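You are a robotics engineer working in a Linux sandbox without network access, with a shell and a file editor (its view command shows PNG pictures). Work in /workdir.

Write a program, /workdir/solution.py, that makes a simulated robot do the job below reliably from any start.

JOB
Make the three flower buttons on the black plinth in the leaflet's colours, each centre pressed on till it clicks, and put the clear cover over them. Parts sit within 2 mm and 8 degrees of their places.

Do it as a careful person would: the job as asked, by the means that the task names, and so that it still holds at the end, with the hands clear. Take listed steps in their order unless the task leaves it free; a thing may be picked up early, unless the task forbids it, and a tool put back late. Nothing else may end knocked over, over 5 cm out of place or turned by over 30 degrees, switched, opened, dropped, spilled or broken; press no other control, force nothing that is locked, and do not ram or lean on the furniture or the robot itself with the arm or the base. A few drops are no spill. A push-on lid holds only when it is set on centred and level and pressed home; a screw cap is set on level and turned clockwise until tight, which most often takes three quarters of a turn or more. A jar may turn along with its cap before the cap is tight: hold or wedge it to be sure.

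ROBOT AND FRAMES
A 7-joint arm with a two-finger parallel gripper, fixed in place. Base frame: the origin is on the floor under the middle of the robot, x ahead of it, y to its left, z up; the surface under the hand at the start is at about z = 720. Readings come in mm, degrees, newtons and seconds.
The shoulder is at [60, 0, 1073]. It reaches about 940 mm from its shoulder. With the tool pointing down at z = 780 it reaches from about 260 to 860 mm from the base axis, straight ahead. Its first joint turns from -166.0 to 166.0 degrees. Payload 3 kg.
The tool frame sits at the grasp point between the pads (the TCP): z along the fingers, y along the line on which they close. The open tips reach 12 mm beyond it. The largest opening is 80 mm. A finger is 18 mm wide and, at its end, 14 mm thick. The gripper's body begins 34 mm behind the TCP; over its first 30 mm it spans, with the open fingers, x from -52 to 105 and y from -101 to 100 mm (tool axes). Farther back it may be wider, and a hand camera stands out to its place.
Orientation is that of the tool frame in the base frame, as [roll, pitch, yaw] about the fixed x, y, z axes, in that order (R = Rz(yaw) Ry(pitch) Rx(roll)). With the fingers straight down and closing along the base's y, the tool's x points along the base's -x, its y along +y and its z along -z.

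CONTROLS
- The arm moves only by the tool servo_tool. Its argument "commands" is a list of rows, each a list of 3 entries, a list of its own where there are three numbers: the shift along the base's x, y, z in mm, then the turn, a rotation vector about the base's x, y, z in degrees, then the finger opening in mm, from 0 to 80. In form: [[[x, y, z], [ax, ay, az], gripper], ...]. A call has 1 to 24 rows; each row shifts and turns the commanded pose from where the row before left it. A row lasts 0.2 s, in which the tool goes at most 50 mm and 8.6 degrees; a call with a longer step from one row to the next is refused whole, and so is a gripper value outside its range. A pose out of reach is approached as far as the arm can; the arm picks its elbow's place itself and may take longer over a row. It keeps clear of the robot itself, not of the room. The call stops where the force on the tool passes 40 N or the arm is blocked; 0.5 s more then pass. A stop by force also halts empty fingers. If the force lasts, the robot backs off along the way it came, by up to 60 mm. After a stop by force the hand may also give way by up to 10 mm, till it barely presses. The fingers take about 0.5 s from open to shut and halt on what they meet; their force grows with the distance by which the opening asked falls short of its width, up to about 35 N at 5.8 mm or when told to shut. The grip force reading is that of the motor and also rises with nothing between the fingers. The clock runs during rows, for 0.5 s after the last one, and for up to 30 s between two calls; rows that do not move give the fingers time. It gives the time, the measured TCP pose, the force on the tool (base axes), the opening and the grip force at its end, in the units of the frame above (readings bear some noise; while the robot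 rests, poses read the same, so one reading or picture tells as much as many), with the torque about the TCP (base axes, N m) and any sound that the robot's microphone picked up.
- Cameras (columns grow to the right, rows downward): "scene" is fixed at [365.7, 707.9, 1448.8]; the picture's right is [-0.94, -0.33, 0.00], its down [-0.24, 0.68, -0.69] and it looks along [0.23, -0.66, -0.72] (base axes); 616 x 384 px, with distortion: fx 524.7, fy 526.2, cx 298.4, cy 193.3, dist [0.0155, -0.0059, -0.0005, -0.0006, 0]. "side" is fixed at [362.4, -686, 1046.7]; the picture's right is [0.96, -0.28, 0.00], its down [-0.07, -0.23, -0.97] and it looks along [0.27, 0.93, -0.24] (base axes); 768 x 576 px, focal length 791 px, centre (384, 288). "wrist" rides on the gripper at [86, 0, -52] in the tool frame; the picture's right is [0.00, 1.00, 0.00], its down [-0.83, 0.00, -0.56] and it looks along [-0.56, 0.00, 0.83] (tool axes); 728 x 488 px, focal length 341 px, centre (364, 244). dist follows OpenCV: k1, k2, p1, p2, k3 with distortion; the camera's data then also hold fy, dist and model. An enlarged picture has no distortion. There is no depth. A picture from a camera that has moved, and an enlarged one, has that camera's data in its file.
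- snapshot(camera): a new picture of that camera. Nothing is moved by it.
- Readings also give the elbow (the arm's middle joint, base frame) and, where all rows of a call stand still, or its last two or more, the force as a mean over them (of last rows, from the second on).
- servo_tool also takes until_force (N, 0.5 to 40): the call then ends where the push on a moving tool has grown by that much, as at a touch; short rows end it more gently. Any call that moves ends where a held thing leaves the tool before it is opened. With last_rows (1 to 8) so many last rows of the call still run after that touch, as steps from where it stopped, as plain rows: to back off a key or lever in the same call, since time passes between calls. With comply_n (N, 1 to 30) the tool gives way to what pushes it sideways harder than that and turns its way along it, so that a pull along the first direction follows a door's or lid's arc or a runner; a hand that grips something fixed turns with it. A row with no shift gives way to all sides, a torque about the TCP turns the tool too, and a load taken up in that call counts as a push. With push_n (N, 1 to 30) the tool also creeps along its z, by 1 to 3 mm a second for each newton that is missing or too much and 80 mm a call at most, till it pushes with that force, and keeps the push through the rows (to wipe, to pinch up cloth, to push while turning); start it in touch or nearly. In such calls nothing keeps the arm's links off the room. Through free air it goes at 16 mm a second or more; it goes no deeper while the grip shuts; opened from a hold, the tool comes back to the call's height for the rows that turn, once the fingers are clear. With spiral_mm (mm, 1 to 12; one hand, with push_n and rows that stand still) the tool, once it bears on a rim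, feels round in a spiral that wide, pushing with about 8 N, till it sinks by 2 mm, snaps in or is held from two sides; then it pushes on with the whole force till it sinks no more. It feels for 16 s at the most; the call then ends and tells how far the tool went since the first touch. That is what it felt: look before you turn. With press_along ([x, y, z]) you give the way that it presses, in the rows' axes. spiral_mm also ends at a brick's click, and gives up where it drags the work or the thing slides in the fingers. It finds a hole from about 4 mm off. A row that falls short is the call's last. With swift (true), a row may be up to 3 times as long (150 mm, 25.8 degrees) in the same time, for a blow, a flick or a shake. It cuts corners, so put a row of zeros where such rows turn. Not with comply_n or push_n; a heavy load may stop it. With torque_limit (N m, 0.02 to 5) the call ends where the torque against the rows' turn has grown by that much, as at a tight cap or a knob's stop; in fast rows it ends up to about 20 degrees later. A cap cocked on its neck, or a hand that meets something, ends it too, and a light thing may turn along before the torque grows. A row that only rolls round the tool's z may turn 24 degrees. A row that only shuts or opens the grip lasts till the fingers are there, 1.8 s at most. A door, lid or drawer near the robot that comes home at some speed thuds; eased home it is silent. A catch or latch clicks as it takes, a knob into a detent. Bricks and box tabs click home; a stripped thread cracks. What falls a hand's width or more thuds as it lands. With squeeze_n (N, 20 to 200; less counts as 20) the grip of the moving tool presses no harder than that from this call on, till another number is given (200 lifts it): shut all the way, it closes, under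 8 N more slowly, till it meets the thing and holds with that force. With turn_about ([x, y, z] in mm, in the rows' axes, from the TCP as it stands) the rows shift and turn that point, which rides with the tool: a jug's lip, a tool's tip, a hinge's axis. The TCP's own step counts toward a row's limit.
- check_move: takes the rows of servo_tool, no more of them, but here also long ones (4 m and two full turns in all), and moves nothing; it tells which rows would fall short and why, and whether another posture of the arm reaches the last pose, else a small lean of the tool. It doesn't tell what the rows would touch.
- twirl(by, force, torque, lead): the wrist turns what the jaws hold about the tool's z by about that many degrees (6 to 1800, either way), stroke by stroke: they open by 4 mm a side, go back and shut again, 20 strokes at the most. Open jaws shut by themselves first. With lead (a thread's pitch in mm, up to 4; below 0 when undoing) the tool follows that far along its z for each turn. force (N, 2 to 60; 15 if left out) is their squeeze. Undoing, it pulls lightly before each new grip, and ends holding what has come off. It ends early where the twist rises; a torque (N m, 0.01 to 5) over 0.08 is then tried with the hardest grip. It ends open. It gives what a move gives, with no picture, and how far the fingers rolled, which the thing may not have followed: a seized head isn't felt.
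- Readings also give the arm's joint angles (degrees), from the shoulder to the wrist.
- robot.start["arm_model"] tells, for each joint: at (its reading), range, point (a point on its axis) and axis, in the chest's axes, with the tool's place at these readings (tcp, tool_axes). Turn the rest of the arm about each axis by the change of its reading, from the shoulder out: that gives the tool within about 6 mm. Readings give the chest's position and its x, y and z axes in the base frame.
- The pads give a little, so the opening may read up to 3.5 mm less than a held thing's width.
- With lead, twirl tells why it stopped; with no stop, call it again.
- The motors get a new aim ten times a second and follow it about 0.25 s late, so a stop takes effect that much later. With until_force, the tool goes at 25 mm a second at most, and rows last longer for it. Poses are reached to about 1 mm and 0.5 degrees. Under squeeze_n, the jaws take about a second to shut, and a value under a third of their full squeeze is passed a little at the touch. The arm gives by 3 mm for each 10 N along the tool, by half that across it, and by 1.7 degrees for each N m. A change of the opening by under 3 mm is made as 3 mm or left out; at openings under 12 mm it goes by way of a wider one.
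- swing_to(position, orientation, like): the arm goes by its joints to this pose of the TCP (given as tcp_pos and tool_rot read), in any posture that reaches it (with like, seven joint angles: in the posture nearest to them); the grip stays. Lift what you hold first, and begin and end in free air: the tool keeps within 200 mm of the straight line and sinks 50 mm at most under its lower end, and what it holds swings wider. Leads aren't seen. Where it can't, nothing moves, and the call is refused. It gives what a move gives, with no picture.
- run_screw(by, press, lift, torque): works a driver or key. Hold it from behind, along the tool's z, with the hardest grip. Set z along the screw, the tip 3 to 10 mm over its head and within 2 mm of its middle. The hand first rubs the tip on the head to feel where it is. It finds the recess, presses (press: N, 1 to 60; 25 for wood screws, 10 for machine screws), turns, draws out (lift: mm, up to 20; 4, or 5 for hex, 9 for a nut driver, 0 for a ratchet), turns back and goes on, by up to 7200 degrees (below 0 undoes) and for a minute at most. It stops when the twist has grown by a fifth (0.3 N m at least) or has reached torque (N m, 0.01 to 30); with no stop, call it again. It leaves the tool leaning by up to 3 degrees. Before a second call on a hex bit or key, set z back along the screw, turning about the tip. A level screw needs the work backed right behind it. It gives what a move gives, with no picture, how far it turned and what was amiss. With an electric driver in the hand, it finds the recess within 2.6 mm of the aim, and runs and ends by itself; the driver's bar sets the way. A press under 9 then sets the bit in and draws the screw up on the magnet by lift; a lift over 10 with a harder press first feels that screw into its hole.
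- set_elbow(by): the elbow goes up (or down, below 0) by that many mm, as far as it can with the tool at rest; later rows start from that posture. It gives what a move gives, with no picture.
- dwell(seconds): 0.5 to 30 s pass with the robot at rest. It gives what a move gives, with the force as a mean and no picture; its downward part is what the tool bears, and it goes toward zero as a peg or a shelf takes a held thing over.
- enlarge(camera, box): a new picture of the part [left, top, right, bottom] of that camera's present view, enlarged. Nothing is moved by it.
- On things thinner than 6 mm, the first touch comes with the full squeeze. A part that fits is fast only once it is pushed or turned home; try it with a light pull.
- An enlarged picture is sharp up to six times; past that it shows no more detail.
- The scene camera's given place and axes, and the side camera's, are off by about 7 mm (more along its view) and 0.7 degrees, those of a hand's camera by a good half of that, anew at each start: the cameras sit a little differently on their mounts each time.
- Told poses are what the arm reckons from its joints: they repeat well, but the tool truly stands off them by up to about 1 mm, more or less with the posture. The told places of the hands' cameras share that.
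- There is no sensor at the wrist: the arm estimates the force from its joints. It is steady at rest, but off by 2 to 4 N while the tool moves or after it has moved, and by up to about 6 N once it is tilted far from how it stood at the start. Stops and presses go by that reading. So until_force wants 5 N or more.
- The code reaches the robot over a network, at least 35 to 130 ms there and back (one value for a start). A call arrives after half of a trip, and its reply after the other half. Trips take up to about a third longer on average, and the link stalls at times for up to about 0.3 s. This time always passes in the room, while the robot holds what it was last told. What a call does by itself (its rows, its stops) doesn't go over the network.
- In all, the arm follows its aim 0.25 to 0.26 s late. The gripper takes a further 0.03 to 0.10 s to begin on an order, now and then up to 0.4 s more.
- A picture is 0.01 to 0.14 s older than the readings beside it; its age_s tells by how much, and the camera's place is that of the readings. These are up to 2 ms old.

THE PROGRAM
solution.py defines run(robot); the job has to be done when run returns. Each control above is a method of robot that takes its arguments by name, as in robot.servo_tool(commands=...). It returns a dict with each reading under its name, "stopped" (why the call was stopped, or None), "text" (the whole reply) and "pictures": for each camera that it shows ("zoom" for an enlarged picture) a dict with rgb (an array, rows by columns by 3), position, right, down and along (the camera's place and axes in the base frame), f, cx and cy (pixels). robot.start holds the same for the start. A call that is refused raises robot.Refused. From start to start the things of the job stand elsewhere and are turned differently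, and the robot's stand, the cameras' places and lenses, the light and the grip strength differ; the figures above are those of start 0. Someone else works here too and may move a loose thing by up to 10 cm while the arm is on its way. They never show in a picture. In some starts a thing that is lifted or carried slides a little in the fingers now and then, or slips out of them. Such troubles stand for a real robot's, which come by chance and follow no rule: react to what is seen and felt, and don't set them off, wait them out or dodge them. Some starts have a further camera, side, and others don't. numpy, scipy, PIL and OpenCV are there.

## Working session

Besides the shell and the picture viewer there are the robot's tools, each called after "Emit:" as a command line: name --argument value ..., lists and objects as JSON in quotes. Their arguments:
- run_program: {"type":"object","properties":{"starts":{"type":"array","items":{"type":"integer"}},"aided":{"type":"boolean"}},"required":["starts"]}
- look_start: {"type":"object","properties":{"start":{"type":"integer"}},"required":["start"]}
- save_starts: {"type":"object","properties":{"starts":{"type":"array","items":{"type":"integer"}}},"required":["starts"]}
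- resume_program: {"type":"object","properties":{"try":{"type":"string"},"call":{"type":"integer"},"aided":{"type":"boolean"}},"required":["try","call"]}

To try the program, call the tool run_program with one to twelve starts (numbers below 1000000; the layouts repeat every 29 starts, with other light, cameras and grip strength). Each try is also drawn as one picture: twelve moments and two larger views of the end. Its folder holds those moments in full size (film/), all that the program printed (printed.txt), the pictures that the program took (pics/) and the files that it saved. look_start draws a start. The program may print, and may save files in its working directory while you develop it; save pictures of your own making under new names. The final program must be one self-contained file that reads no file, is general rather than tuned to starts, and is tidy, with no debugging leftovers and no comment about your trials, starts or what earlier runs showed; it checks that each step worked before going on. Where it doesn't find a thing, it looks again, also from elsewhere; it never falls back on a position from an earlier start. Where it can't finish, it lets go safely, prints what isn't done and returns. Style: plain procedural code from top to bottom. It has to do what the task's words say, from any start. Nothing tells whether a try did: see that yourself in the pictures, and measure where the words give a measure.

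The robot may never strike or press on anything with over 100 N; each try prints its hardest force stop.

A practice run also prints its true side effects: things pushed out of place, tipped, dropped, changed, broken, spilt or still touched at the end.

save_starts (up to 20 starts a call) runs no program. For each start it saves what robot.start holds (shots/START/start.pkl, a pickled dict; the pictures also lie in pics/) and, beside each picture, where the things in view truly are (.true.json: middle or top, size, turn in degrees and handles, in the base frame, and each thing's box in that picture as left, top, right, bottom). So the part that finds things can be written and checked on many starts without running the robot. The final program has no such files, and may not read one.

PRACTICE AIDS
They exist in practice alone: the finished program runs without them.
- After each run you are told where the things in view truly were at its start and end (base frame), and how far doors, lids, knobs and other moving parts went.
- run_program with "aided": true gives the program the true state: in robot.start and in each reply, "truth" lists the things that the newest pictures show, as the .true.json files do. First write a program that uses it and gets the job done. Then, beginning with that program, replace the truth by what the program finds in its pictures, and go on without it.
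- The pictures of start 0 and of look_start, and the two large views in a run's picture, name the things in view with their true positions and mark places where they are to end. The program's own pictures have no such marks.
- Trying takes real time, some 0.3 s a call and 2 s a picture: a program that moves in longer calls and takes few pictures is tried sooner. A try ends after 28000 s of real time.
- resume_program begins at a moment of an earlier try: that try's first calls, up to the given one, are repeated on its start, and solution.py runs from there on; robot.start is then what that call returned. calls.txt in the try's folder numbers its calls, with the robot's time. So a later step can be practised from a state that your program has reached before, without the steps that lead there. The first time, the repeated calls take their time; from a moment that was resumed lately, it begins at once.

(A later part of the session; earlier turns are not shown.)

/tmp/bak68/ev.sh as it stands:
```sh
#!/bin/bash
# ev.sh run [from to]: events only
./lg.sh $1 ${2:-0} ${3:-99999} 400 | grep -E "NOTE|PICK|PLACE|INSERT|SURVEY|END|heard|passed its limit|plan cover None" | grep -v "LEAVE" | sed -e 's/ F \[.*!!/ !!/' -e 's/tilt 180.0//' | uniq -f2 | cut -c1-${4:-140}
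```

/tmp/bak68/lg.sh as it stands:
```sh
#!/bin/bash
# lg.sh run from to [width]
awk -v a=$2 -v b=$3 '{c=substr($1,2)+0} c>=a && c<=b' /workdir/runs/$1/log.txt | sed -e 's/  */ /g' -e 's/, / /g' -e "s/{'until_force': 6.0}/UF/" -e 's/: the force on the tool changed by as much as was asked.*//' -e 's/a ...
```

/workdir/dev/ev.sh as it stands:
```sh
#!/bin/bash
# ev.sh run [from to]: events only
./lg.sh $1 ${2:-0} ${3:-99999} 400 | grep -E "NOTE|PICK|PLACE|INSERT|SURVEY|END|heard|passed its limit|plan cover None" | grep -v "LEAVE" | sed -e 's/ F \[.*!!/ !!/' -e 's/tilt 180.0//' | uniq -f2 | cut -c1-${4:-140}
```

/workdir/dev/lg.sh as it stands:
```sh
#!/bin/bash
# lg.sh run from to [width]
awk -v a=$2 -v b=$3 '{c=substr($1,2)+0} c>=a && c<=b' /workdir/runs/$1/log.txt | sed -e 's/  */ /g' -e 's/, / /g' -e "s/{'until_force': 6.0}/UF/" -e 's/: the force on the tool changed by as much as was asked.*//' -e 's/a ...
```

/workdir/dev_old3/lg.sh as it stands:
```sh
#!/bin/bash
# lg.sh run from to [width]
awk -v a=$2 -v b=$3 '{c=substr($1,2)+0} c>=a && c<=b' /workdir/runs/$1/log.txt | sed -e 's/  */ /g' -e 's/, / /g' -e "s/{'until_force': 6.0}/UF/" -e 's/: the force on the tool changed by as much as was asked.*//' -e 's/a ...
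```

```bash
cd /workdir/dev; cat p3_motion.py
```

```text
# ---------------------------------------------------------------- what the hand must keep clear of

BODY_POINTS = np.vstack([
    box_points((-22, -102, -60), (22, 102, -34), 12.0), box_points((-32, -110, -105), (32, 104, -60), 20.0),
    box_points((-53, -22, -102), (-32, 22, -56), 15.0), box_points((-62, -62, -240), (62, 62, -105), 30.0),
    apply(shift(90, 0, -62) @ turn(y=-34.0), box_points((-15, -15, -13), (13, 15, 13), 10.0))])
NO_LOAD = np.zeros((0, 3))


def finger_points(opening):
    return np.vstack([box_points(low, high, 4.0) for low, high in finger_boxes(opening)])


def distance_to(points, kind, pose):
    """The least distance of the points from a thing, below 0 inside it."""
    local = apply(inverse(pose), points)
    least = np.inf
    for half_x, half_y, bottom, top in SOLIDS[kind]:
        level = abs(local[:, :2]) - [half_x, half_y] if half_y else np.hypot(*local[:, :2].T)[:, None] - half_x
        beyond = np.c_[level, abs(local[:, 2] - (top + bottom) / 2) - (top - bottom) / 2]
        least = (np.linalg.norm(np.maximum(beyond, 0), axis=1) + np.minimum(beyond.max(1), 0)).min(initial=least)
    return least


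def leaflet_gaps(points):
    """Each point's distance from the leaflets, below 0 behind them."""
    leaflet = state["leaflet"]
    if leaflet is None:
        return np.full(len(points), 1000.0)
    local = apply(inverse(leaflet["pose"]), points)
    beside = np.interp(local[:, 0], leaflet["sideways"], leaflet["bare"])
    return np.where(beside > 3.0, np.hypot(np.maximum(local[:, 2], 0.0), beside - 3.0), local[:, 2])


def leaflet_gap(tool):
    """The distance of the hand and its load from the leaflets."""
    return leaflet_gaps(apply(tool, np.vstack([BODY_POINTS, finger_boxes(80.0).reshape(-1, 3), state["load"]]))).min()


def obstacles():
    """Kind and pose of all that is known to stand on the table."""
    seated = [(kind, proper_pose(kind, seat)) for kind, seat in state["built"]]
    return [("plinth", state["plinth"])] + seated + [(thing["kind"], thing["pose"]) for thing in state["things"]]


def clearance(tool, opening, work):
    """The hand's least distance from its surroundings. The fingers may meet what lies at the work's pose, and touch down."""
    body, fingers = apply(tool, BODY_POINTS), apply(tool, finger_points(opening))
    least = min(leaflet_gaps(np.vstack([body, fingers])).min() - 2.0, body[:, 2].min() - TABLE)
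    body = body[body[:, 2] < TABLE + 80.0]
    for kind, pose in obstacles():
        free = kind != "plinth" and apart(pose, work) < 6.0
        least = min(least, distance_to(body if free else np.vstack([body, fingers + [0, 0, 4.0 * (kind == "plinth")]]), kind, pose))
    return least


def spare_reach(tool):
    """By how much the arm could stretch farther in this pose."""
    flange = tool[:3, 3] - 207.0 * tool[:3, 2] - SHOULDER
    along = flange @ tool[:3, 2]
    return 719.0 - np.hypot(along, np.sqrt(flange @ flange - along ** 2) - 88.0)


def awkwardness(tool):
    """A cost for wrist headings far from the natural one; infinite out of reach."""
    heading = tool_angles(tool)[0] - bearing(tool[:3, 3])
    if not -92.0 <= heading <= 190.0 or spare_reach(tool) < 4.0:
        return np.inf
    return abs(heading) / 90.0 + max(12.0 - spare_reach(tool), 0.0) / 4.0


# ---------------------------------------------------------------- moving

OVER_THE_SHOULDER = ((-380, 250, 1200, 10), (-380, -50, 1200, 30), (-60, -150, 1330, 30), (200, -150, 1330, 15), (450, 0, 1150, 0))
STILL = np.zeros(6)


def holding():
    return len(state["load"]) > 0


def note(reply):
    """Keep a reply's readings, where a load was lost and which centres were heard to snap on or pop off; True unless stopped."""
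    tool = shift(*reply["tcp_pos"])
    tool[:3, :3] = Rotation.from_euler("xyz", reply["tool_rot"], degrees=True).as_matrix()
    state.update(tool=tool, opening=reply["opening"], force=np.array(reply["ft_force"], float), joints=reply["joint angles"])
    if holding() and (reply["opening"] < state["width"] - 5.5 or "left the tool" in (reply.get("stopped") or "")):
        state.update(dropped=apply(tool, state["load"]).mean(0), load=NO_LOAD)
    for sound in re.findall(r"\b(?:snap|click|pop)", " ".join(line for line in reply["text"].splitlines() if line.startswith("heard"))):
        seat = {min(range(len(SEATS)), key=lambda seat: apart(tool, proper_pose("centre", seat)))}
        state["clicked"] = state["clicked"] - seat if sound == "pop" else state["clicked"] | seat
    return not reply.get("stopped")


def rows_of(changes):
    return [[[float(v) for v in change[:3]], [float(v) for v in change[3:]], float(state["grip"])] for change in changes]


def servo(changes, **options):
    """Send rows of (shift, turn); False if they were stopped."""
    rows = rows_of(changes)
    return all(note(state["robot"].servo_tool(commands=rows[first:first + 24], **options)) for first in range(0, len(rows), 24))


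def poses_between(start, end, step, turn_step=7.5):
    (heading, lean), (last_heading, last_lean) = tool_angles(start), tool_angles(end)
    way = end[:3, 3] - start[:3, 3]
    angle = np.hypot(last_heading - heading, np.linalg.norm(last_lean - lean))
    count = int(np.ceil(max(np.linalg.norm(way) / step, angle / turn_step, 1.0)))
    return [tool_pose(start[:3, 3] + t * way, heading + t * (last_heading - heading), lean + t * (last_lean - lean))
            for t in np.arange(1, count + 1) / count]


def move(*targets, step=35.0, rest=0, **options):
    """Go in straight lines through the targets; False if stopped on the way."""
    poses = [state["tool"]]
    for target in targets:
        poses += poses_between(poses[-1], target, step)
    return servo([difference(a, b) for a, b in zip(poses, poses[1:])] + [STILL] * rest, **options)


def rise(height, step=15.0, rest=0):
    return move(shift(z=height) @ state["tool"], step=step, rest=rest)


def settle(target, within=0.3):
    """Land on a target in free air. The arm skips tiny steps, so each correction rides on a small bob."""
    bob = np.array([0, 0, 2.5, 0, 0, 0])
    for attempt in range(8):
        miss = difference(state["tool"], target)
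        if np.hypot(*miss[:2]) < within + 0.03 * attempt and abs(miss[2]) < 1.0 and np.linalg.norm(miss[3:]) < 0.6:
            return
        if np.linalg.norm(miss[:3]) > 10.0 or np.linalg.norm(miss[3:]) > 5.0 or not servo([bob + miss, -bob]):
            return


def lower(target, step=2.0, force=6.0):
    """Go down to the target, the last bit slowly, and stop at a touch: how far above it the tool ends."""
    way = difference(state["tool"], target)
    length = max(np.linalg.norm(way[:3]), 1.0)
    marks = np.r_[np.linspace(0.0, max(length - 4.0, 0.0), int(length / step) + 1), np.linspace(max(length - 4.0, 0.0), length, 5)]
    servo([way * part / length for part in np.diff(marks) if part > 0.0], until_force=force)
    return state["tool"][2, 3] - target[2, 3]


def set_grip(opening):
    """Open or shut the fingers. Tips that rub on the table can stop them once."""
    state["grip"] = float(np.clip(opening, 0.0, 80.0))
    return servo([STILL] * 3) or servo([STILL] * 3)


def travel(target, opening=None):
    """Rise over the things, go across, keeping off the leaflet, and come down on the target: whether it got there."""
    if not holding():
        straighten()
    here, hand = state["tool"], np.vstack([BODY_POINTS, [0, 0, TIP], state["load"]])
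    lowest = min(apply(pose, hand)[:, 2].min() - pose[2, 3] for pose in (here, target))
    height = max(TABLE + 62.0 - lowest, min(here[2, 3], target[2, 3]))
    start, end = (at_height(pose, max(pose[2, 3], height)) for pose in (here, target))
    across, needed = [end], min(12.0, leaflet_gap(start) - 1.0, leaflet_gap(end) - 1.0)
    for back in (30.0, 60.0, 90.0, 120.0):
        way = [start] + across
        if min(leaflet_gap(pose) for a, b in zip(way, way[1:]) for pose in poses_between(a, b, 20.0)) >= needed:
            break
        across = [shift(*back * unit(state["leaflet"]["pose"][:3, 2] * [1, 1, 0])) @ pose for pose in (start, end)] + [end]
    if start[2, 3] > here[2, 3] + 3.0 and not move(start, step=20.0):
        return False
    if opening is not None and not holding():
        state["grip"] = opening
    return move(*across, target, rest=2) and np.linalg.norm(difference(state["tool"], target)) < 10.0


def reachable(*targets):
    poses = [state["tool"], *targets]
    reply = state["robot"].check_move(commands=rows_of([difference(a, b) for a, b in zip(poses, poses[1:])]))
    return "would fall short" not in reply


def swing(target):
    """Go to a pose in free air by the joints, into the arm's natural posture."""
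    angles = Rotation.from_matrix(target[:3, :3]).as_euler("xyz", degrees=True)
    try:
        note(state["robot"].swing_to(position=target[:3, 3].tolist(), orientation=angles.tolist(),
                                     like=[bearing(target[:3, 3]), 0, 0, 130, 0, 50, 0]))
    except state["robot"].Refused:
        move(target)


def straighten():
    """Leaning grips can leave the arm wound up or the wrist bent backward: draw back into free air and undo that."""
    tool, joints = state["tool"], state["joints"]
    side = bearing(tool[:3, 3])
    if abs(wrapped(joints[0] - side)) > 75.0 or joints[5] < 5.0:
        home = tool_pose(500.0 * direction(side) + [0, 0, TABLE + 280.0], side)
        move(at_height(tool, max(tool[2, 3], TABLE + 150.0)), shift(*home[:3, 3] - tool[:3, 3]) @ tool)
        swing(home)


def unwind(target):
    """Reach the first pose. An arm that begins behind the robot's mast has to come over the shoulder."""
    if state["tool"][0, 3] < 0 and not reachable(at_height(target, state["tool"][2, 3])):
        way = [state["tool"]] + [tool_pose(place, heading) for *place, heading in OVER_THE_SHOULDER]
        for start, end in zip(way, way[1:]):
            servo([difference(start, end) / 12] * 12)
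    swing(target)


def look(points, margin):
    """The views (one or none) that the hand camera gives of these points, enlarged."""
    lens = state["lens"]
    pixels = project({**lens, "pose": state["tool"] @ state["camera"] @ state["mount"]}, points)
    distance = np.linalg.norm(np.mean(points, 0) - apply(state["tool"], state["camera"][:3, 3]))
    size = np.array(lens["size"], float)
    low, high = pixels.min(0) - margin * lens["f"] / distance, pixels.max(0) + margin * lens["f"] / distance
    low, high = np.clip(low, 0, size), np.clip(high, 0, size)
    if (high - low < 6).any():
        return []
    half = size / 2 * np.clip(((high - low) / size).max(), 1 / 6, 1.0)
    middle = np.clip((low + high) / 2, half, size - half)
    box = [int(round(v)) for v in (*(middle - half), *(middle + half))]
    return [hand_view(state["robot"].enlarge(camera="wrist", box=box)["pictures"]["zoom"])]


def look_at(kind, pose, margin=6.0):
    return look(apply(pose, corners_of(kind)), margin)


def viewpoint(point, height, ahead, turned=0.0):
    """A free pose in reach with the TCP that high over the point and up to that far beyond it."""
    heading = bearing(point) + np.clip(45.0 + wrapped(turned - 45.0), -80.0, 170.0)
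    pose = tool_pose(point + [0, 0, height] + ahead * direction(heading), heading)
    for _ in range(40):
        if spare_reach(pose) > 15.0 and leaflet_gap(pose) > 20.0:
            break
        pose = shift(*-6.0 * direction(bearing(point))) @ pose
    return pose
```

```bash
cd /workdir/dev; ./ev.sh 074_start177 0 99999 150 | head -120
```

```text
[13 16s] SURVEY plinth [698.17 102.36 747.29] yaw 89.7 tilt 0.0 False [('b' 592 -21) ('b' 596 30) ('b' 698 -131) ('lo' 715 324) ('lp' 790 328) ('lg' 6
[27 63s] PICK back None [-0.27 0. 13.19] yaw -180.0 
[42 79s] INSERT back True off [-0.14 -0.15 0.97] F [-0.3 0.2 0.8]
[45 82s] PLACE back None 0 True
[52 91s] PICK back None [ 0.08 -0. 13.57] yaw 172.5 
[59 99s] INSERT back True off [ 0.37 -0.35 0.47] F [ 0.6 -0.5 0. ]
[62 102s] PLACE back None 1 True
[71 115s] PICK back None [ 0.48 -0. 14.47] yaw -172.5 tilt 175.0
[78 125s] INSERT back True off [-0.18 -0.75 0.76] F [-0.6 -0.2 1.2]
[81 128s] PLACE back None 2 True
[89 140s] PICK large orange [ 0.25 -1.15 8.85] yaw 162.0 
[105 157s] INSERT large True off [ 0.17 0.94 -0.17] F [ 0.1 0. -0.1]
[108 160s] PLACE large orange 0 True
[114 169s] PICK large pink [0.59 1.15 9.6 ] yaw -161.9 tilt 175.0
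[126 182s] INSERT large True off [ 0.03 -0.21 -0.04] F [0.1 0.1 1.9]
[129 185s] PLACE large pink 1 True
[136 195s] PICK large green [-0.67 1.15 8.48] yaw -162.0 
[146 206s] INSERT large True off [-0.52 0.09 0.51] F [ 0.9 -0.5 -0.3]
[149 209s] PLACE large green 2 True
[155 219s] PICK small white [-0.14 0.85 9.99] yaw -162.0 
[165 230s] INSERT small True off [-0.17 0.28 1.94] F [-0.1 0.2 0.7]
[168 233s] PLACE small white 0 True
[175 249s] NOTE THROW small 1 [ 0. -34. 0.] [([697.0 47.0 751.0] -92.0 0)]
[182 258s] PICK small yellow [ 0.21 -0.85 9.99] yaw 162.0 
[193 275s] NOTE ASIDE small [564.78 108.83 723.01] yaw 18.0 tilt 0.0
[193 275s] PLACE small yellow 1 False
[208 314s] NOTE SEARCH+ large [622.53 107.77 722.44] yaw 39.0  TRUE [([621.0 108.0 721.0] -177.0 180)]
[208 314s] NOTE APART 1
[236 403s] NOTE SEARCH- back [697.08 101.31 750.8 ] yaw -91.0 tilt 0.0 TRUE [([697.0 47.0 751.0] -92.0 0)]
[250 430s] SURVEY plinth [697.08 101.31 747.8 ] yaw -91.0 tilt 0.0 True [('lp' 606 104) ('sy' 553 92) ('sr' 718 254) ('c' 694 -112) ('c' 471 91) ('c' 
[262 461s] SURVEY plinth [697.08 101.31 747.8 ] yaw -91.0 tilt 0.0 True [('lp' 620 106) ('sy' 833 -332) ('sr' 719 254) ('c' 694 -112) ('c' 548 34) ('c
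[278 499s] SURVEY plinth [697.08 101.31 747.8 ] yaw -91.0 tilt 0.0 True [('lp' 606 103) ('sy' 606 -215) ('sr' 718 254) ('c' 694 -112) ('c' 548 33) ('c
[290 530s] SURVEY plinth [697.08 101.31 747.8 ] yaw -91.0 tilt 0.0 True [('lp' 712 246) ('sy' 833 -332) ('sr' 720 254) ('c' 695 -111) ('c' 546 35) ('c
[304 564s] SURVEY plinth [697.08 101.31 747.8 ] yaw -91.0 tilt 0.0 True [('lp' 606 104) ('sy' 553 92) ('sr' 719 254) ('c' 694 -113) ('c' 545 34) ('c' 
[316 595s] SURVEY plinth [697.08 101.31 747.8 ] yaw -91.0 tilt 0.0 True [('b' 679 16) ('lp' 712 247) ('sy' 833 -332) ('sr' 719 254) ('c' 470 92) ('c' 
[329 645s] NOTE SEARCH+ back [616.03 107.44 732.99] yaw -1.7 tilt 38.1 TRUE [([618.0 108.0 729.0] -109.0 142)]
[337 667s] PICK back None [ 0.3 0. 12.69] yaw 7.5 
[347 682s] INSERT back False off [ 0.53 -0.33 3.72] F [-1.5 -0.5 7.7]
[359 695s] INSERT back False off [ 0.3 -0.5 3.58] F [-1.5 -0.3 6.4]
[370 713s] INSERT back False off [ 0.74 -2.95 3.33] F [-0.2 0.1 0.3]
[378 723s] INSERT back False off [ 0.73 -0.18 2.99] F [-0.7 -0.2 6.8]
[391 743s] INSERT back False off [-1.08 -1.59 3.09] F [1.2 0.5 0.2]
[398 758s] PLACE back None 1 False
[413 800s] NOTE SEARCH+ back [616.6 106.42 730.87] yaw -166.8 tilt 144.1 TRUE [([618.0 107.0 729.0] -109.0 142)]
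[428 830s] NOTE ASIDE back [571.03 209.69 733.02] yaw -46.0 tilt 81.4
[428 830s] NOTE TURN back [571.03 209.69 733.02] yaw -46.0 tilt 81.4
[444 873s] NOTE SEARCH+ back [578.43 206.59 730.05] yaw -169.7 tilt 131.2 TRUE [([580.0 207.0 728.0] -115.0 131)]
[466 907s] NOTE ASIDE back [571.13 209.68 732.9 ] yaw -17.8 tilt 70.3
[466 907s] NOTE TURN back [571.13 209.68 732.9 ] yaw -17.8 tilt 70.3
[481 950s] NOTE SEARCH+ back [552.05 210.87 730.25] yaw 1.2 tilt 37.5 TRUE [([552.0 212.0 730.0] -41.0 38)]
[487 962s] PICK back None [-0.43 0. 13.06] yaw -7.5 
[502 982s] INSERT back True off [-0.55 -0.8 0.8 ] F [-0.5 -0.4 0.5]
[505 985s] PLACE back None 1 True
[507 987s] NOTE INSP-large
[521 1008s] SURVEY plinth [696.98 101. 747.85] yaw -90.7 tilt 0.0 True [('lp' 607 89) ('sy' 553 92) ('sr' 719 254) ('c' 694 -112) ('c' 471 91) ('c' 54
[523 1026s] NOTE INSP-large
[537 1063s] NOTE SEARCH+ large [621.95 106.9 722.45] yaw 40.3 tilt 179.9 TRUE [([621.0 107.0 721.0] -176.0 180)]
[556 1092s] NOTE ASIDE large [574.89 215.42 761.35] yaw -73.8 tilt 100.1
[556 1092s] NOTE TURN large [574.89 215.42 761.35] yaw -73.8 tilt 100.1
[572 1140s] NOTE SEARCH+ large [599.79 230.41 729.02] yaw 33.3 tilt 19.1 TRUE [([601.0 231.0 728.0] 33.0 162)]
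[577 1156s] PICK large pink [-0.07 -1.15 8.6 ] yaw 162.0 
[588 1169s] INSERT large True off [0.42 0.04 0.11] F [0.5 0.4 0.2]
[591 1172s] PLACE large pink 1 True
[593 1177s] NOTE INSP-small
[605 1193s] SURVEY plinth [697.14 99.85 747.84] yaw -91.1 tilt 0.0 True [('sy' 834 -332) ('sr' 719 255) ('c' 695 -111) ('c' 547 34) ('c' 471 91) ('c' 
[607 1208s] NOTE INSP-small
[621 1262s] s24 g80 [751.0 -369.8 818.3] [179.9 -2.1 151.6] !! stopped in row 22: the force on the tool passed its limit at 50 N (the readings are fro
[625 1266s] s17 g80 [752.1 -369.6 811.4] [-177.1 1.0 -146.6] !! stopped in row 5: the force on the tool passed its limit at 48 N (the readings are fro
[632 1286s] NOTE SEARCH- small [ 833.62 -332.23 741.55] yaw 31.1 tilt 0.3 TRUE [([566.0 108.0 721.0] -54.0 0)]
[646 1313s] SURVEY plinth [697.14 99.85 747.84] yaw -91.1 tilt 0.0 True [('sy' 836 -331) ('sr' 719 254) ('c' 469 91) ('c' 694 -112) ('c' 547 34) ('c' 
[648 1329s] NOTE INSP-small
[669 1405s] s24 g80 [755.0 -362.6 819.4] [179.6 -2.1 151.4] !! stopped in row 22: the force on the tool passed its limit at 49 N (the readings are fro
[673 1409s] s17 g80 [752.5 -370.2 808.4] [-177.5 0.9 -147.6] !! stopped in row 5: the force on the tool passed its limit at 58 N (the readings are fro
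[674 1409s] NOTE SEARCH- small [ 835.75 -331.44 741.88] yaw 69.7 tilt 0.2 TRUE [([566.0 108.0 721.0] -54.0 0)]
[686 1433s] SURVEY plinth [697.14 99.85 747.84] yaw -91.1 tilt 0.0 True [('sy' 608 -196) ('sr' 720 254) ('c' 695 -111) ('c' 471 91) ('c' 547 34) ('c' 
[688 1448s] NOTE INSP-small
[715 1532s] NOTE SEARCH- small [ 608.28 -195.78 742.43] yaw 18.2 tilt 0.2 TRUE [([566.0 108.0 721.0] -54.0 0)]
[729 1559s] SURVEY plinth [697.14 99.85 747.84] yaw -91.1 tilt 0.0 True [('sy' 606 -311) ('sr' 718 254) ('c' 694 -112) ('c' 471 91) ('c' 548 34) ('c' 
[731 1574s] NOTE INSP-small
[758 1659s] NOTE SEARCH- small [ 606.06 -311.16 741.9 ] yaw 2.9 tilt 0.1 TRUE [([566.0 108.0 721.0] -54.0 0)]
[772 1688s] SURVEY plinth [697.14 99.85 747.84] yaw -91.1 tilt 0.0 True [('sy' 630 -183) ('sr' 718 255) ('c' 695 -111) ('c' 470 91) ('c' 546 35) ('c' 
[774 1702s] NOTE INSP-small
[801 1779s] NOTE SEARCH- small [ 630.31 -182.82 742.4 ] yaw 55.0 tilt 0.1 TRUE [([566.0 108.0 721.0] -54.0 0)]
[815 1804s] SURVEY plinth [697.14 99.85 747.84] yaw -91.1 tilt 0.0 True [('sy' 607 -215) ('sr' 718 254) ('c' 695 -113) ('c' 470 91) ('c' 545 34) ('c' 
[829 1855s] NOTE SEARCH+ small [565.13 108.35 722.18] yaw 17.7 tilt 0.1 TRUE [([566.0 108.0 721.0] -54.0 0)]
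[834 1872s] PICK small yellow [ 0.39 -0.85 10.16] yaw 162.0 
[847 1886s] INSERT small True off [0.23 0.3 1.91] F [-0.5 0.4 0.2]
[850 1889s] PLACE small yellow 1 True
[858 1900s] PICK small red [-0.01 -0.85 9.54] yaw 162.0 
[873 1915s] INSERT small True off [0.06 0.14 2.23] F [0. 0.9 1.2]
[876 1918s] PLACE small red 2 True
[883 1930s] PICK large orange [-0.19 1.15 9.15] yaw -162.0 
[887 1934s] NOTE TWIST 0
[890 1938s] NOTE FLOWER- 0
[896 1947s] PICK large orange [-0.11 -1.15 8.03] yaw -126.0 
[900 1952s] NOTE FINISH- large
[902 1954s] NOTE FINISH+ large
[910 1962s] PICK centre None None
[913 1964s] NOTE INSP-centre
[925 1981s] SURVEY plinth [696.13 101.41 747.96] yaw -90.9 tilt 0.0 True [('c' 779 -143) ('c' 470 92) ('c' 546 34) ('c' 806 85)]
[932 2003s] PICK centre None [ 0.26 0. 12.43] yaw -127.5 
[943 2015s] INSERT centre True off [0.2 0. 0.64] F [-0.1 1.2 0.4]
[946 2017s] s1 g0 [697.1 155.7 768.2] [-179.9 -0.1 -168.8] !! stops so far: 4 the hardest at 58 N
[951 2023s] PLACE centre None 0 True
[962 2035s] PICK centre None [ 0.12 -0. 13.55] yaw -165.0 
[977 2050s] INSERT centre True off [ 0.23 -0.09 0.25] F [0.3 1.3 3. ]
[980 2052s] s1 g0 [696.7 100.4 769.8] [179.7 0.3 -176.0] !! stops so far: 4 the hardest at 58 N
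[984 2058s] PLACE centre None 1 True
[991 2068s] PICK large green [0.29 1.15 8.7 ] yaw -162.0 
[995 2072s] NOTE TWIST 2
[998 2076s] NOTE FLOWER- 2
[1004 2085s] PICK large green [-0.02 1.15 8.84] yaw 126.0 
[1008 2090s] NOTE FINISH- large
[1010 2093s] NOTE FINISH+ large
[1020 2104s] PICK centre None [ 1. -0. 13.15] yaw -172.5 
[1031 2116s] INSERT centre True off [-0.33 0.29 0.91] F [1.1 0.9 2.6]
[1035 2118s] s1 g0 [697.0 45.6 769.3] [179.8 0.1 -173.4] !! stops so far: 4 the hardest at 58 N
[1039 2124s] PLACE centre None 2 True
[1057 2142s] PICK cover None [-11.1 0. 2.03] yaw 180.0 
[1069 2155s] INSERT cover True off [0.22 0.41 0.85] F [3.8 1.1 0.7]
```

```bash
cd /workdir/dev; cat p4_find.py
```

```text
# ---------------------------------------------------------------- maps of the table, one pixel to the mm

MAP = 900

STABLE_TILTS = {"back": (0, TIPPED, 90, 131), "centre": (0, 90, 180)}
ANY_TILTS = {"back": (0, 20, 40, 60, 75, 108, 130, 155, 180), "centre": (0, 30, 60, 90, 120, 150, 180), "cover": (8, 16, 26, 36)}


def finger_mask(view):
    """1 where the picture shows the room, 0 on the fingers, on the load and at its border."""
    mask = np.pad(np.ones(np.subtract(view["rgb"].shape[:2], 6), np.float32), 3)
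    for low, high in screens(view, True):
        corners = apply(view["tool"], box_points(low - 2.0, high + 2.0, 100.0))
        cv2.fillConvexPoly(mask, cv2.convexHull(project(view, corners).astype(np.int32)), 0.0)
    return mask


def top_view(views, z, kind=None):
    """The views laid on a level plane and averaged: their colours or, for a kind of thing, their edges."""
    points = np.stack(np.meshgrid(np.arange(MAP), np.arange(MAP), [z]), -1)[:, :, 0] + np.r_[state["corner"], 0]
    total, weights = 0.0, 1e-3
    for view in views:
        pixels = project(view, points).astype(np.float32)
        source = tones(view, kind) if kind else view["rgb"].astype(np.float32)
        flat, mask = (cv2.remap(image, pixels, None, cv2.INTER_LINEAR, borderMode=cv2.BORDER_REPLICATE)
                      for image in (source, finger_mask(view)))
        depth = np.maximum((points - view["pose"][:3, 3]) @ view["pose"][:3, 2], 50.0)
        weight = (mask * view["f"] ** 2 * (view["pose"][2, 3] - z) / depth ** 3).astype(np.float32)[..., None]
        total = total + weight * (edge_field(flat, 1.0, 0.012) if kind else flat)
        weights = weights + weight
    return total / weights


def on_map(image, points):
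    return sample(image, np.asarray(points)[..., :2] - state["corner"])


def matched(spectrum, spots, ways):
    """For each shift of an outline (its spots and their directions): how well it agrees with a square field of edges."""
    size = len(spectrum)
    columns, rows = np.round(spots[:, :2]).astype(int).T % size
    template = np.zeros((size, size, 2), np.float32)
    np.add.at(template, (rows, columns), -doubled(ways) / len(spots))
    return fft.irfft2((spectrum * fft.rfft2(template, axes=(0, 1)).conj()).sum(2), (size, size))


def outline_scores(field, edges, yaws):
    """For each place on the map: how well the outline agrees with the edges there at its best yaw, and that yaw."""
    spectrum = fft.rfft2(field, axes=(0, 1))
    scores, best = np.full((MAP, MAP), -1.0), np.zeros((MAP, MAP))
    for yaw in yaws:
        score = matched(spectrum, apply(turn(z=yaw), edges[:, :3]), apply(turn(z=yaw), edges[:, 3:6]))
        best[score > scores] = yaw
        scores = np.maximum(scores, score)
    return scores, best


def peaks(scores, yaws, z, spacing, count):
    """The poses at the best local maxima that lie before the leaflet and within the arm's reach."""
    rows, columns = np.nonzero(scores == cv2.dilate(scores, np.ones((2 * spacing + 1,) * 2, np.uint8)))
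    places = np.c_[np.c_[columns, rows] + state["corner"], np.full(len(rows), z)]
    allowed = (leaflet_gaps(places) > 0.0) & (abs(np.hypot(*places[:, :2].T) - 630.0) < 330.0)
    allowed &= distance_transform_edt(state["colours"].sum(2) > 1.0)[rows, columns] > 20.0
    order = [index for index in np.argsort(-scores[rows, columns]) if allowed[index]][:count]
    return [shift(*places[index]) @ turn(z=yaws[rows[index], columns[index]]) for index in order]


def colours_at(views, points):
    """The colours of these points, as rows, in the views that show most of them; the sharpest views come first."""
    ranked = sorted(views, key=lambda view: -pixels_per_mm(view, np.mean(points, 0)))
    shown = [(view, points[in_sight(view, points)]) for view in ranked]
    return [sample(view["rgb"], project(view, seen)).astype(float) for view, seen in shown if len(seen) > 0.8 * len(points)]


# ---------------------------------------------------------------- finding the things

def leaflet_plane(points):
    """The leaning plane that holds most of these points: its origin at the foot, x sideways, z out of the paper."""
    options = []
    for yaw in bearing(state["middle"]) - 90.0 + np.arange(-45.0, 45.0, 0.25):
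        plane = shift(z=TABLE) @ turn(z=yaw) @ turn(x=90.0 - LEAFLET_LEAN)
        depths = np.sort(apply(inverse(plane), points)[:, 2])
        counts = np.searchsorted(depths, depths + 4.0) - np.arange(len(depths))
        first = np.argmax(counts)
        back = np.median(depths[first:first + counts[first]]) / np.cos(np.radians(LEAFLET_LEAN))
        options.append((counts[first], shift(*-back * direction(yaw + 90.0)) @ plane))
    return max(options, key=lambda option: option[0])


def find_leaflet(views, matches):
    """The leaflet's plane and, along its foot, the distance to the nearest paper; None if too little print is seen."""
    points, misses, sound = triangulate(views, matches, state["mount"])
    points = points[sound & (abs(misses) < 2.0) & (abs(points[:, 2] - TABLE - 150.0) < 125.0)]
    count, plane = leaflet_plane(points) if len(points) else (0, None)
    if count < 30:
        return None
    local = apply(inverse(plane), points)
    printed = local[abs(local[:, 2]) < 15.0, 0]
    sideways = np.arange(-1000.0, 1001.0)
    grid = apply(plane, np.stack(np.meshgrid(sideways, np.arange(8.0, 100.0, 8.0), [0.0]), -1).reshape(-1, 3))
    votes, seen = 0.0, 0.5
    for view in views:
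        pixels, visible = project(view, grid), in_sight(view, grid)
        upward = unit(project(view, grid + plane[:3, 1]) - pixels)
        votes = votes - visible * (sample(edge_field(tones(view, "leaflet"), 1.5, 0.03), pixels) * doubled(upward)).sum(1)
        seen = seen + visible
    upright = (votes / seen).reshape(-1, len(sideways)).mean(0)
    held = (abs(sideways[:, None] - printed) < LEAFLET_HALF).sum(1)
    middle = sideways[np.argmax((np.roll(upright, LEAFLET_HALF) + np.roll(upright, -LEAFLET_HALF)) * (held > 0.9 * held.max()))]
    # Another sheet may stand in the same row, so only a strip without print on each side counts as free.
    beyond = abs(sideways - middle) - LEAFLET_HALF
    others = np.r_[printed[abs(printed - middle) > LEAFLET_HALF + 60.0], np.inf]
    bare = (beyond > 0.0) & (beyond < 130.0) & (abs(sideways[:, None] - others).min(1) > 30.0)
    return {"pose": plane, "sideways": sideways, "bare": distance_transform_edt(bare)}


def brightness(colours):
    return np.log(np.sum(colours, -1) + 30.0)


def tint(colours):
    """Red against green and green against blue, as shares of the whole and measured from the table's."""
    return -np.diff(colours, axis=-1) / (np.sum(colours, -1, keepdims=True) + 30.0) - state["table tint"]


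def band_mean(image, inner, outer):
    radius = np.hypot(*np.mgrid[-outer:outer + 1, -outer:outer + 1])
    band = np.float32((radius >= inner) & (radius <= outer))
    return cv2.filter2D(image, -1, band / band.sum())


def band_spread(image, inner, outer):
    return np.sqrt(np.maximum(band_mean(image ** 2, inner, outer) - band_mean(image, inner, outer) ** 2, 0.0))


def round_about(image, pose, *radii):
    """A map's values on circles about a place."""
    return on_map(image, apply(pose, np.vstack([circle(radius, 0.0, 24)[:, :3] for radius in radii])))


def colourfulness(pose, *radii):
    return np.median(np.linalg.norm(tint(round_about(state["colours"], pose, *radii)), axis=1))


def roundness(field, radius):
    """For each place on the map, how well a circle near it agrees with the edges."""
    return cv2.dilate(np.float32(outline_scores(field, circle(radius, 0.0, 60), [0.0])[0].clip(0.0)), np.ones((7, 7), np.uint8))


def find_backs(field):
    """Ivory discs, upright or tipped, that are brighter than the table round them: (score, pose), the best first."""
    light, hue = brightness(state["colours"]), np.linalg.norm(tint(state["colours"]) - IVORY, axis=2).astype(np.float32)
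    rounds = roundness(field, DISC_RADIUS) + 0.1
    scores = band_mean(light, 4, 10) - band_mean(light, 13, 16) - 4.0 * np.maximum(band_mean(hue, 0, 10) - 0.04, 0.0)
    found = []
    for pose in peaks(scores * (rounds + 0.1), np.zeros_like(scores), TABLE + BACK_FOOT, 9, 40):
        disc, outside = round_about(state["colours"], pose, 7.0, 9.0), round_about(light, pose, 16.0)
        score = min(np.median(brightness(disc)) - np.percentile(outside, 80), 0.3) * on_map(rounds, pose[:3, 3])
        if np.linalg.norm(np.median(tint(disc), 0) - IVORY) < 0.06 and colourfulness(pose, 18.0) < 0.035:
            found.append((float(score), pose))
    return sorted((pair for pair in found if pair[0] > 0.03), key=lambda pair: -pair[0])


def find_centres(field, backs):
    """Small colourless spots full of reflections on the calm table: (score, pose), the best first."""
    light, hue = brightness(state["colours"]), np.linalg.norm(tint(state["colours"]), axis=2).astype(np.float32)
    for back in backs:
        cv2.circle(light, np.int32(back[:2, 3] - state["corner"]).tolist(), 14, float(np.median(round_about(light, back, 19.0))), -1)
    rounds = roundness(field, CENTRE_PROFILE[0][0] + 0.3)
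    gleam = cv2.dilate(light, np.ones((7, 7), np.uint8)) - band_mean(light, 11, 16)
    scores = band_mean(np.minimum(band_spread(light, 0, 8), gleam) - 2.0 * band_mean(hue, 0, 8), 0, 4) * band_mean(rounds, 0, 4)
    found = []
    for pose in peaks(scores, np.zeros_like(scores), TABLE, 7, 80):
        inside, outside = round_about(light, pose, 2.0, 4.0, 6.0), round_about(light, pose, 13.0, 16.0)
        level = np.median(outside)
        score = min(inside.std(), inside.max() - level) - np.percentile(abs(outside - level), 65)
        if colourfulness(pose, 3.0, 6.0) < 0.07 and colourfulness(pose, 14.0) < 0.035:
            found.append((float(score * on_map(rounds, pose[:3, 3])), pose))
    return sorted((pair for pair in found if pair[0] > 0.03), key=lambda pair: -pair[0])


def colour_of(views, kind, pose, inset=3.0):
    """A ring's colour, by the spots with the least glare that far within its rim. The other parts have none, unlike a wooden peg."""
    spots = circle(3.0, 5.0, 8)[:, :3]
    if kind in PETALS:
        offset, radius = PETALS[kind]
        petals = np.repeat(np.arange(5) * 72.0, 5)
        spots = offset * direction(petals) + (radius - inset) * direction(petals + np.tile(np.linspace(-45, 45, 5), 5)) + [0, 0, 1.0]
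    seen = colours_at(views, apply(pose, spots))
    if not seen or kind in ("back", "cover"):
        return None
    if kind == "centre":
        return "wooden" if np.linalg.norm(tint(np.median(np.vstack(seen[:3]), 0))) > 0.09 else None
    hues = tint(np.vstack(seen[:3]))
    hue = np.median(hues[np.argsort(np.linalg.norm(hues, axis=1))[len(hues) // 2:]], 0)
    if np.linalg.norm(hue) < 0.07:
        return "white"
    return min(HUES[kind], key=lambda name: abs(wrapped(bearing(hue) - HUES[kind][name])))


def find_rings(views, field, kind):
    scores, yaws = outline_scores(field, ring_outline(np.array([0, 0, 1000.0]), kind), np.arange(0, 72, 6))
    poses = [fit(views, kind, pose, RESTING, (2.0, 1.5)) for pose in peaks(scores, yaws, TABLE + RING_ON_PEG, 12, 10)]
    return sorted(((agreement(views, kind, pose), pose) for pose in poses), key=lambda pair: -pair[0])


def label_side(views, pose):
    """Above 0 where the golden label is on the base's -y side, below 0 where it is on the other."""
    golden = []
    for side in (-1, 1):
        spots = apply(pose, line((-30, side * BASE[1], -16.5), (30, side * BASE[1], -16.5), 3.0)[:, :3])
        facing = [view for view in views if side * unit(view["pose"][:3, 3] - spots.mean(0)) @ pose[:3, 1] > 0.2]
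        golden.append(max([np.median(tint(colours).sum(1)) - 0.11 for colours in colours_at(facing, spots)], default=0.0))
    return golden[0] - golden[1]


def find_plinths(views, field):
    scores, yaws = outline_scores(field, seats_outline(np.array([0, 0, 1000.0])), np.arange(0, 360, 1.5))
    poses = [fit(views, "plinth", pose, SQUARE, (2.0, 1.5)) for pose in peaks(scores, yaws, TABLE + PLINTH_TOP, 20, 8)]
    return sorted(((agreement(views, "plinth", pose), pose) for pose in poses), key=lambda pair: -pair[0])


def find_covers(field):
    scores, yaws = outline_scores(field, rectangle(COVER[0] - 1.0, COVER[1] - 1.0, 0.0, 1.0), np.arange(0, 180, 1.5))
    poses = peaks(scores, yaws, TABLE + COVER[2], 12, 15)
    return [(float(on_map(scores.astype(np.float32), pose[:3, 3])), pose) for pose in poses if apart(pose, state["plinth"]) > 50.0]


def ways_to_lie(kind, tilts):
    """The orientations with these tilts that a fallen part is tried in."""
    spins = range(0, 180, 3) if kind == "cover" else range(0, 72, 9) if kind in PETALS else [0]
    step = 90 if kind == "cover" else 12 if len(tilts) == 1 else 24
    leans = [turn(*tilt * direction(way)) for tilt in tilts for way in range(0, 360, step if tilt % 180 else 360)]
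    return [turn(z=spin) @ lean for lean in leans for spin in spins]


def scan(views, kind, place, span, heights, tilts):
    """The poses, the best first, in which the part's outline meets edges in all the views, within the span of a place."""
    cell = (span + abs(corners_of(kind)).max() + 4.0) / 128
    steps = (np.arange(256) - 128) * cell
    plane = np.stack(np.meshgrid(steps, steps, [0.0]), -1)[:, :, 0] + place
    steps = steps[abs(steps) <= span]
    volume = np.stack(np.meshgrid(steps + place[0], steps + place[1], heights), -1)

    def flattened(view, points):
        eye = view["pose"][:3, 3]
        return (eye + (points - eye) * (place[2] - eye[2]) / (points[..., 2:] - eye[2]) - place)[..., :2] / cell

    fields = [edges_of(sample(tones(view, kind), project(view, plane)), kind, 1.2, 1.0 / cell) * in_sight(view, plane)[..., None]
              for view in views]
    spectra = [fft.rfft2(field, axes=(0, 1)) for field in fields]
    spots = [np.float32(flattened(view, volume) + 128) for view in views]
    ways, scores, best = ways_to_lie(kind, tilts), np.full(volume.shape[:3], -1.0, np.float32), np.zeros(volume.shape[:3], int)
    for number, way in enumerate(ways):
        pose, score = shift(*place) @ way, 0.0
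        for view, spectrum, spot in zip(views, spectra, spots):
            edges = outline(kind, apply(inverse(pose), view["pose"][:3, 3]))
            here, on = (flattened(view, apply(pose, edges[:, :3] + by * edges[:, 3:6])) for by in (0.0, 0.1))
            score = score + sample(matched(spectrum, here, unit(on - here)), spot)
        best[score > scores] = number
        scores = np.maximum(scores, score)
    top = scores.max(2)
    rows, columns = np.nonzero(top == cv2.dilate(top, np.ones((11, 11), np.uint8)))
    found = [(row, column, np.argmax(scores[row, column])) for row, column in zip(rows, columns)]
    return [shift(*volume[index]) @ ways[best[index]] for index in sorted(found, key=lambda index: -scores[index])]


def no_room(kind, pose):
    """Whether the cover in this pose would cut into the plinth, or a back or a centre would fill the room of one that is seated."""
    if kind == "cover":
        rim = apply(inverse(state["plinth"]) @ pose, rectangle(*COVER[:2], -COVER[2], 5.0)[:, :3])
        return np.any(np.all(abs(rim[:, :2]) < np.array(BASE) - 5.0, axis=1) & (rim[:, 2] < -STEP[2] - 6.0))
    seated = [proper_pose(*part) for part in state["built"] if part[0] == kind]
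    middles = [apply(other, corners_of(kind)).mean(0) for other in [pose] + seated]
    return kind not in PETALS and any(np.linalg.norm(middle - middles[0]) < 11.0 for middle in middles[1:])


def rocked(views, pose):
    """The cover's many parallel edges trap a fit, so try it again leaning and raised in other ways: (agreement, pose)."""
    best, up = (agreement(views, "cover", pose), pose), shift(z=COVER[2] / 2)
    for ranges in ((range(-48, 49, 6), [0], range(-12, 13, 3)), ([0], range(-12, 13, 3), range(-6, 7, 2)),
                   (range(-9, 10, 3), (-2, 0, 2), np.arange(-3.0, 3.1, 1.5))):
        guesses = [shift(z=z) @ best[1] @ inverse(up) @ turn(x=roll, y=pitch) @ up for roll, pitch, z in product(*ranges)]
        guesses = [guess for guess in guesses if guess[2, 2] > 0.6 and apply(guess, corners_of("cover"))[:, 2].min() > TABLE - 5.0]
        best = max(best, best_fit(views, "cover", guesses or [pose], 5.0, LEANING), key=lambda pair: pair[0])
    return best


def fallen_poses(views, kind, colour, place, span, heights, count):
    """How the part may lie there, on a level top or leaning on something: (score, pose, slack), the best first."""
    reaches, found = (2.0, 1.5, 1.0, 0.7) if span > 30.0 else (1.5, 1.0, 0.7, 0.5), []
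    for tilts in [[tilt] for tilt in STABLE_TILTS.get(kind, [0])] + [ANY_TILTS.get(kind, (0, 18, 33, 50, 70, 90))]:
        poses = scan(views, kind, place, span, heights, tilts)[:40]
        for pose in [pose for pose in poses if colour_of(views, kind, pose) == colour and not no_room(kind, pose)][:count]:
            stable = len(tilts) == 1
            pose = fit(views, kind, pose, LEVEL if stable else LEANING, reaches)
            over = apply(pose, corners_of(kind))[:, 2].min() - TABLE
            if stable and over < 2.5:
                pose = fit(views, kind, shift(z=-over) @ pose, RESTING, reaches)
            if (stable or over > -3.0 or kind == "cover") and not no_room(kind, pose):
                found.append((agreement(views, kind, pose) + 0.06 * stable, pose, RESTING if stable else LEANING))
    if kind == "cover" and span < 30.0:
        found += [(*rocked(views, pose), LEANING) for _, pose, _ in found]
    return sorted(found, key=lambda option: -option[0])


# ---------------------------------------------------------------- the survey of the table

# Poses to look from: bearing against the table's middle, distance, height and heading against the bearing.
SWEEPS = (((-22, 470, 990, 0), (0, 470, 990, 0), (24, 470, 990, 0), (20, 690, 960, 0), (0, 690, 960, 0), (-20, 690, 960, 0)),
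          ((-28, 500, 960, 20), (-5, 430, 960, -10), (28, 500, 960, -20), (26, 710, 930, -15), (9, 720, 930, 10),
           (-8, 720, 930, -10), (-26, 710, 930, 15)))


def sweep_poses():
    stops = [(bearing(state["middle"]) + turned, *rest) for turned, *rest in SWEEPS[state["sweeps"] % len(SWEEPS)]]
    return [tool_pose(radius * direction(angle) + [0, 0, z], angle + heading) for angle, radius, z, heading in stops]


def sweep():
    """Pictures of the whole table, each with the tool's reading; every other sweep takes them from elsewhere."""
    views = []
    for pose in sweep_poses():
        while leaflet_gap(pose) < 20.0:
            pose = shift(*-10.0 * direction(bearing(pose[:3, 3]))) @ pose
        travel(pose, 80.0)
        views.append({**hand_view(state["robot"].snapshot(camera="wrist")["pictures"]["wrist"]), "read": state["tool"]})
    state["sweeps"] += 1
    return views


def calibrate():
    """Learn from a sweep, or from two if need be, how the camera sits and where the leaflet stands: the views."""
    views = []
    for _ in SWEEPS:
        views += sweep()
        offsets = [difference(state["camera"], inverse(view["read"]) @ view["told"]) for view in views]
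        state["camera"] = nudged(state["camera"], np.mean(offsets, 0))
        matches = matched_rays(views)
        state["mount"], score = solve_mount(views, matches)
        for view in views:
            view.update(tool=view["told"] @ inverse(state["camera"]), pose=view["told"] @ state["mount"])
        state["leaflet"] = find_leaflet(views, matches)
        if score > 0.6 and state["leaflet"] is not None:
            break
    return views


def map_table(views):
    """Map the table's colours, and how much each place looks like something other than bare table."""
    state["colours"], state["table tint"] = top_view(views, TABLE + 7.0), 0.0
    state["table tint"] = np.median(tint(state["colours"][250:-250, 250:-250]).reshape(-1, 2), 0)
    light = brightness(state["colours"])
    lighter = light - cv2.medianBlur(np.uint8(36.0 * light), 121) / 36.0
    odd = np.maximum(np.linalg.norm(tint(state["colours"]), axis=2) / 0.1, lighter / 0.5)
    state["clutter"] = cv2.GaussianBlur(np.float32(np.clip(1.5 * odd - 0.5, 0.0, 1.0)), (0, 0), 2.5)


def misses_at(kind, pose):
    """How often a thing of this kind was looked for there in vain."""
    return sum(kind == other and apart(pose, place) < 10.0 for other, place in state["misses"])


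def likeliest(kind, found):
    """The poses of the finds, best first, without the parts already seated."""
    seated = [proper_pose(*part) for part in state["built"]] if kind != "plinth" else []
    ranked = sorted(found, key=lambda pair: -pair[0] * 0.6 ** misses_at(kind, pair[1]))
    return [pose for _, pose in ranked if all(apart(pose, part) > 22.0 for part in seated)]


def survey(views=None):
    """Look over the whole table for the plinth and for the parts that are still to be used."""
    views = views or sweep()
    map_table(views)
    plinth_top = TABLE + PLINTH_TOP + SEATED["back"] * bool(state["built"])
    plinths = likeliest("plinth", find_plinths(views, top_view(views, plinth_top, "plinth")))
    if plinths and not (state["plinth checked"] and agreement(views, "seats", state["plinth"]) > 0.5):
        state.update({"plinth": plinths[0], "plinth checked": False})
    wanted = [step[:2] for step in steps_left()[holding():]]
    field = top_view(views, TABLE + RING_ON_PEG, "large")
    found = {("back", None): likeliest("back", find_backs(top_view(views, TABLE + BACK_FOOT, "back")))[:wanted.count(("back", None))],
             ("cover", None): likeliest("cover", find_covers(top_view(views, TABLE + COVER[2], "cover")))}
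    found["centre", None] = likeliest("centre", find_centres(top_view(views, TABLE + 5.0, "centre"), found["back", None]))
    for kind in {kind for kind, _ in wanted} & set(PETALS):
        for pose in likeliest(kind, find_rings(views, field, kind)):
            found.setdefault((kind, colour_of(views, kind, pose)), []).append(pose)
    state["things"] = [{"kind": kind, "colour": colour, "pose": found[kind, colour].pop(0), "fallen": False}
                       for kind, colour in wanted if found.get((kind, colour))]
```

```bash
cd /workdir; ls runs/074_start177 runs/074_start177/film | head -40; ls runs/074_start177/pics | head -5
```

```text
runs/074_start177:
calls.txt
film
film.png
fit_0021_0_looks_right_back.jpg
fit_0023_1_grasp_back.jpg
fit_0031_2_see_plinth_seats.jpg
fit_0032_3_see_held_back.jpg
fit_0045_4_sits_right_back.jpg
fit_0047_5_looks_right_back.jpg
fit_0049_6_grasp_back.jpg
fit_0056_7_see_plinth_seats.jpg
fit_0057_8_see_held_back.jpg
fit_0062_9_sits_right_back.jpg
fit_0064_10_looks_right_back.jpg
fit_0068_11_grasp_back.jpg
fit_0075_12_see_plinth_seats.jpg
fit_0076_13_see_held_back.jpg
fit_0081_14_sits_right_back.jpg
fit_0083_15_looks_right_large.jpg
fit_0085_16_grasp_large.jpg
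fit_0093_17_see_plinth_seats.jpg
fit_0094_18_see_seat_post.jpg
fit_0095_19_see_held_large.jpg
fit_0108_20_sits_right_large.jpg
fit_0110_21_looks_right_large.jpg
fit_0112_22_grasp_large.jpg
fit_0118_23_see_plinth_seats.jpg
fit_0119_24_see_seat_post.jpg
fit_0120_25_see_held_large.jpg
fit_0129_26_sits_right_large.jpg
fit_0131_27_looks_right_large.jpg
fit_0133_28_grasp_large.jpg
fit_0140_29_see_plinth_seats.jpg
fit_0141_30_see_seat_post.jpg
fit_0142_31_see_held_large.jpg
fit_0149_32_sits_right_large.jpg
fit_0151_33_looks_right_small.jpg
fit_0153_34_grasp_small.jpg
fit_0159_35_see_plinth_seats.jpg
000_scene.json
000_scene.png
000_side.json
000_side.png
000_wrist.json
```

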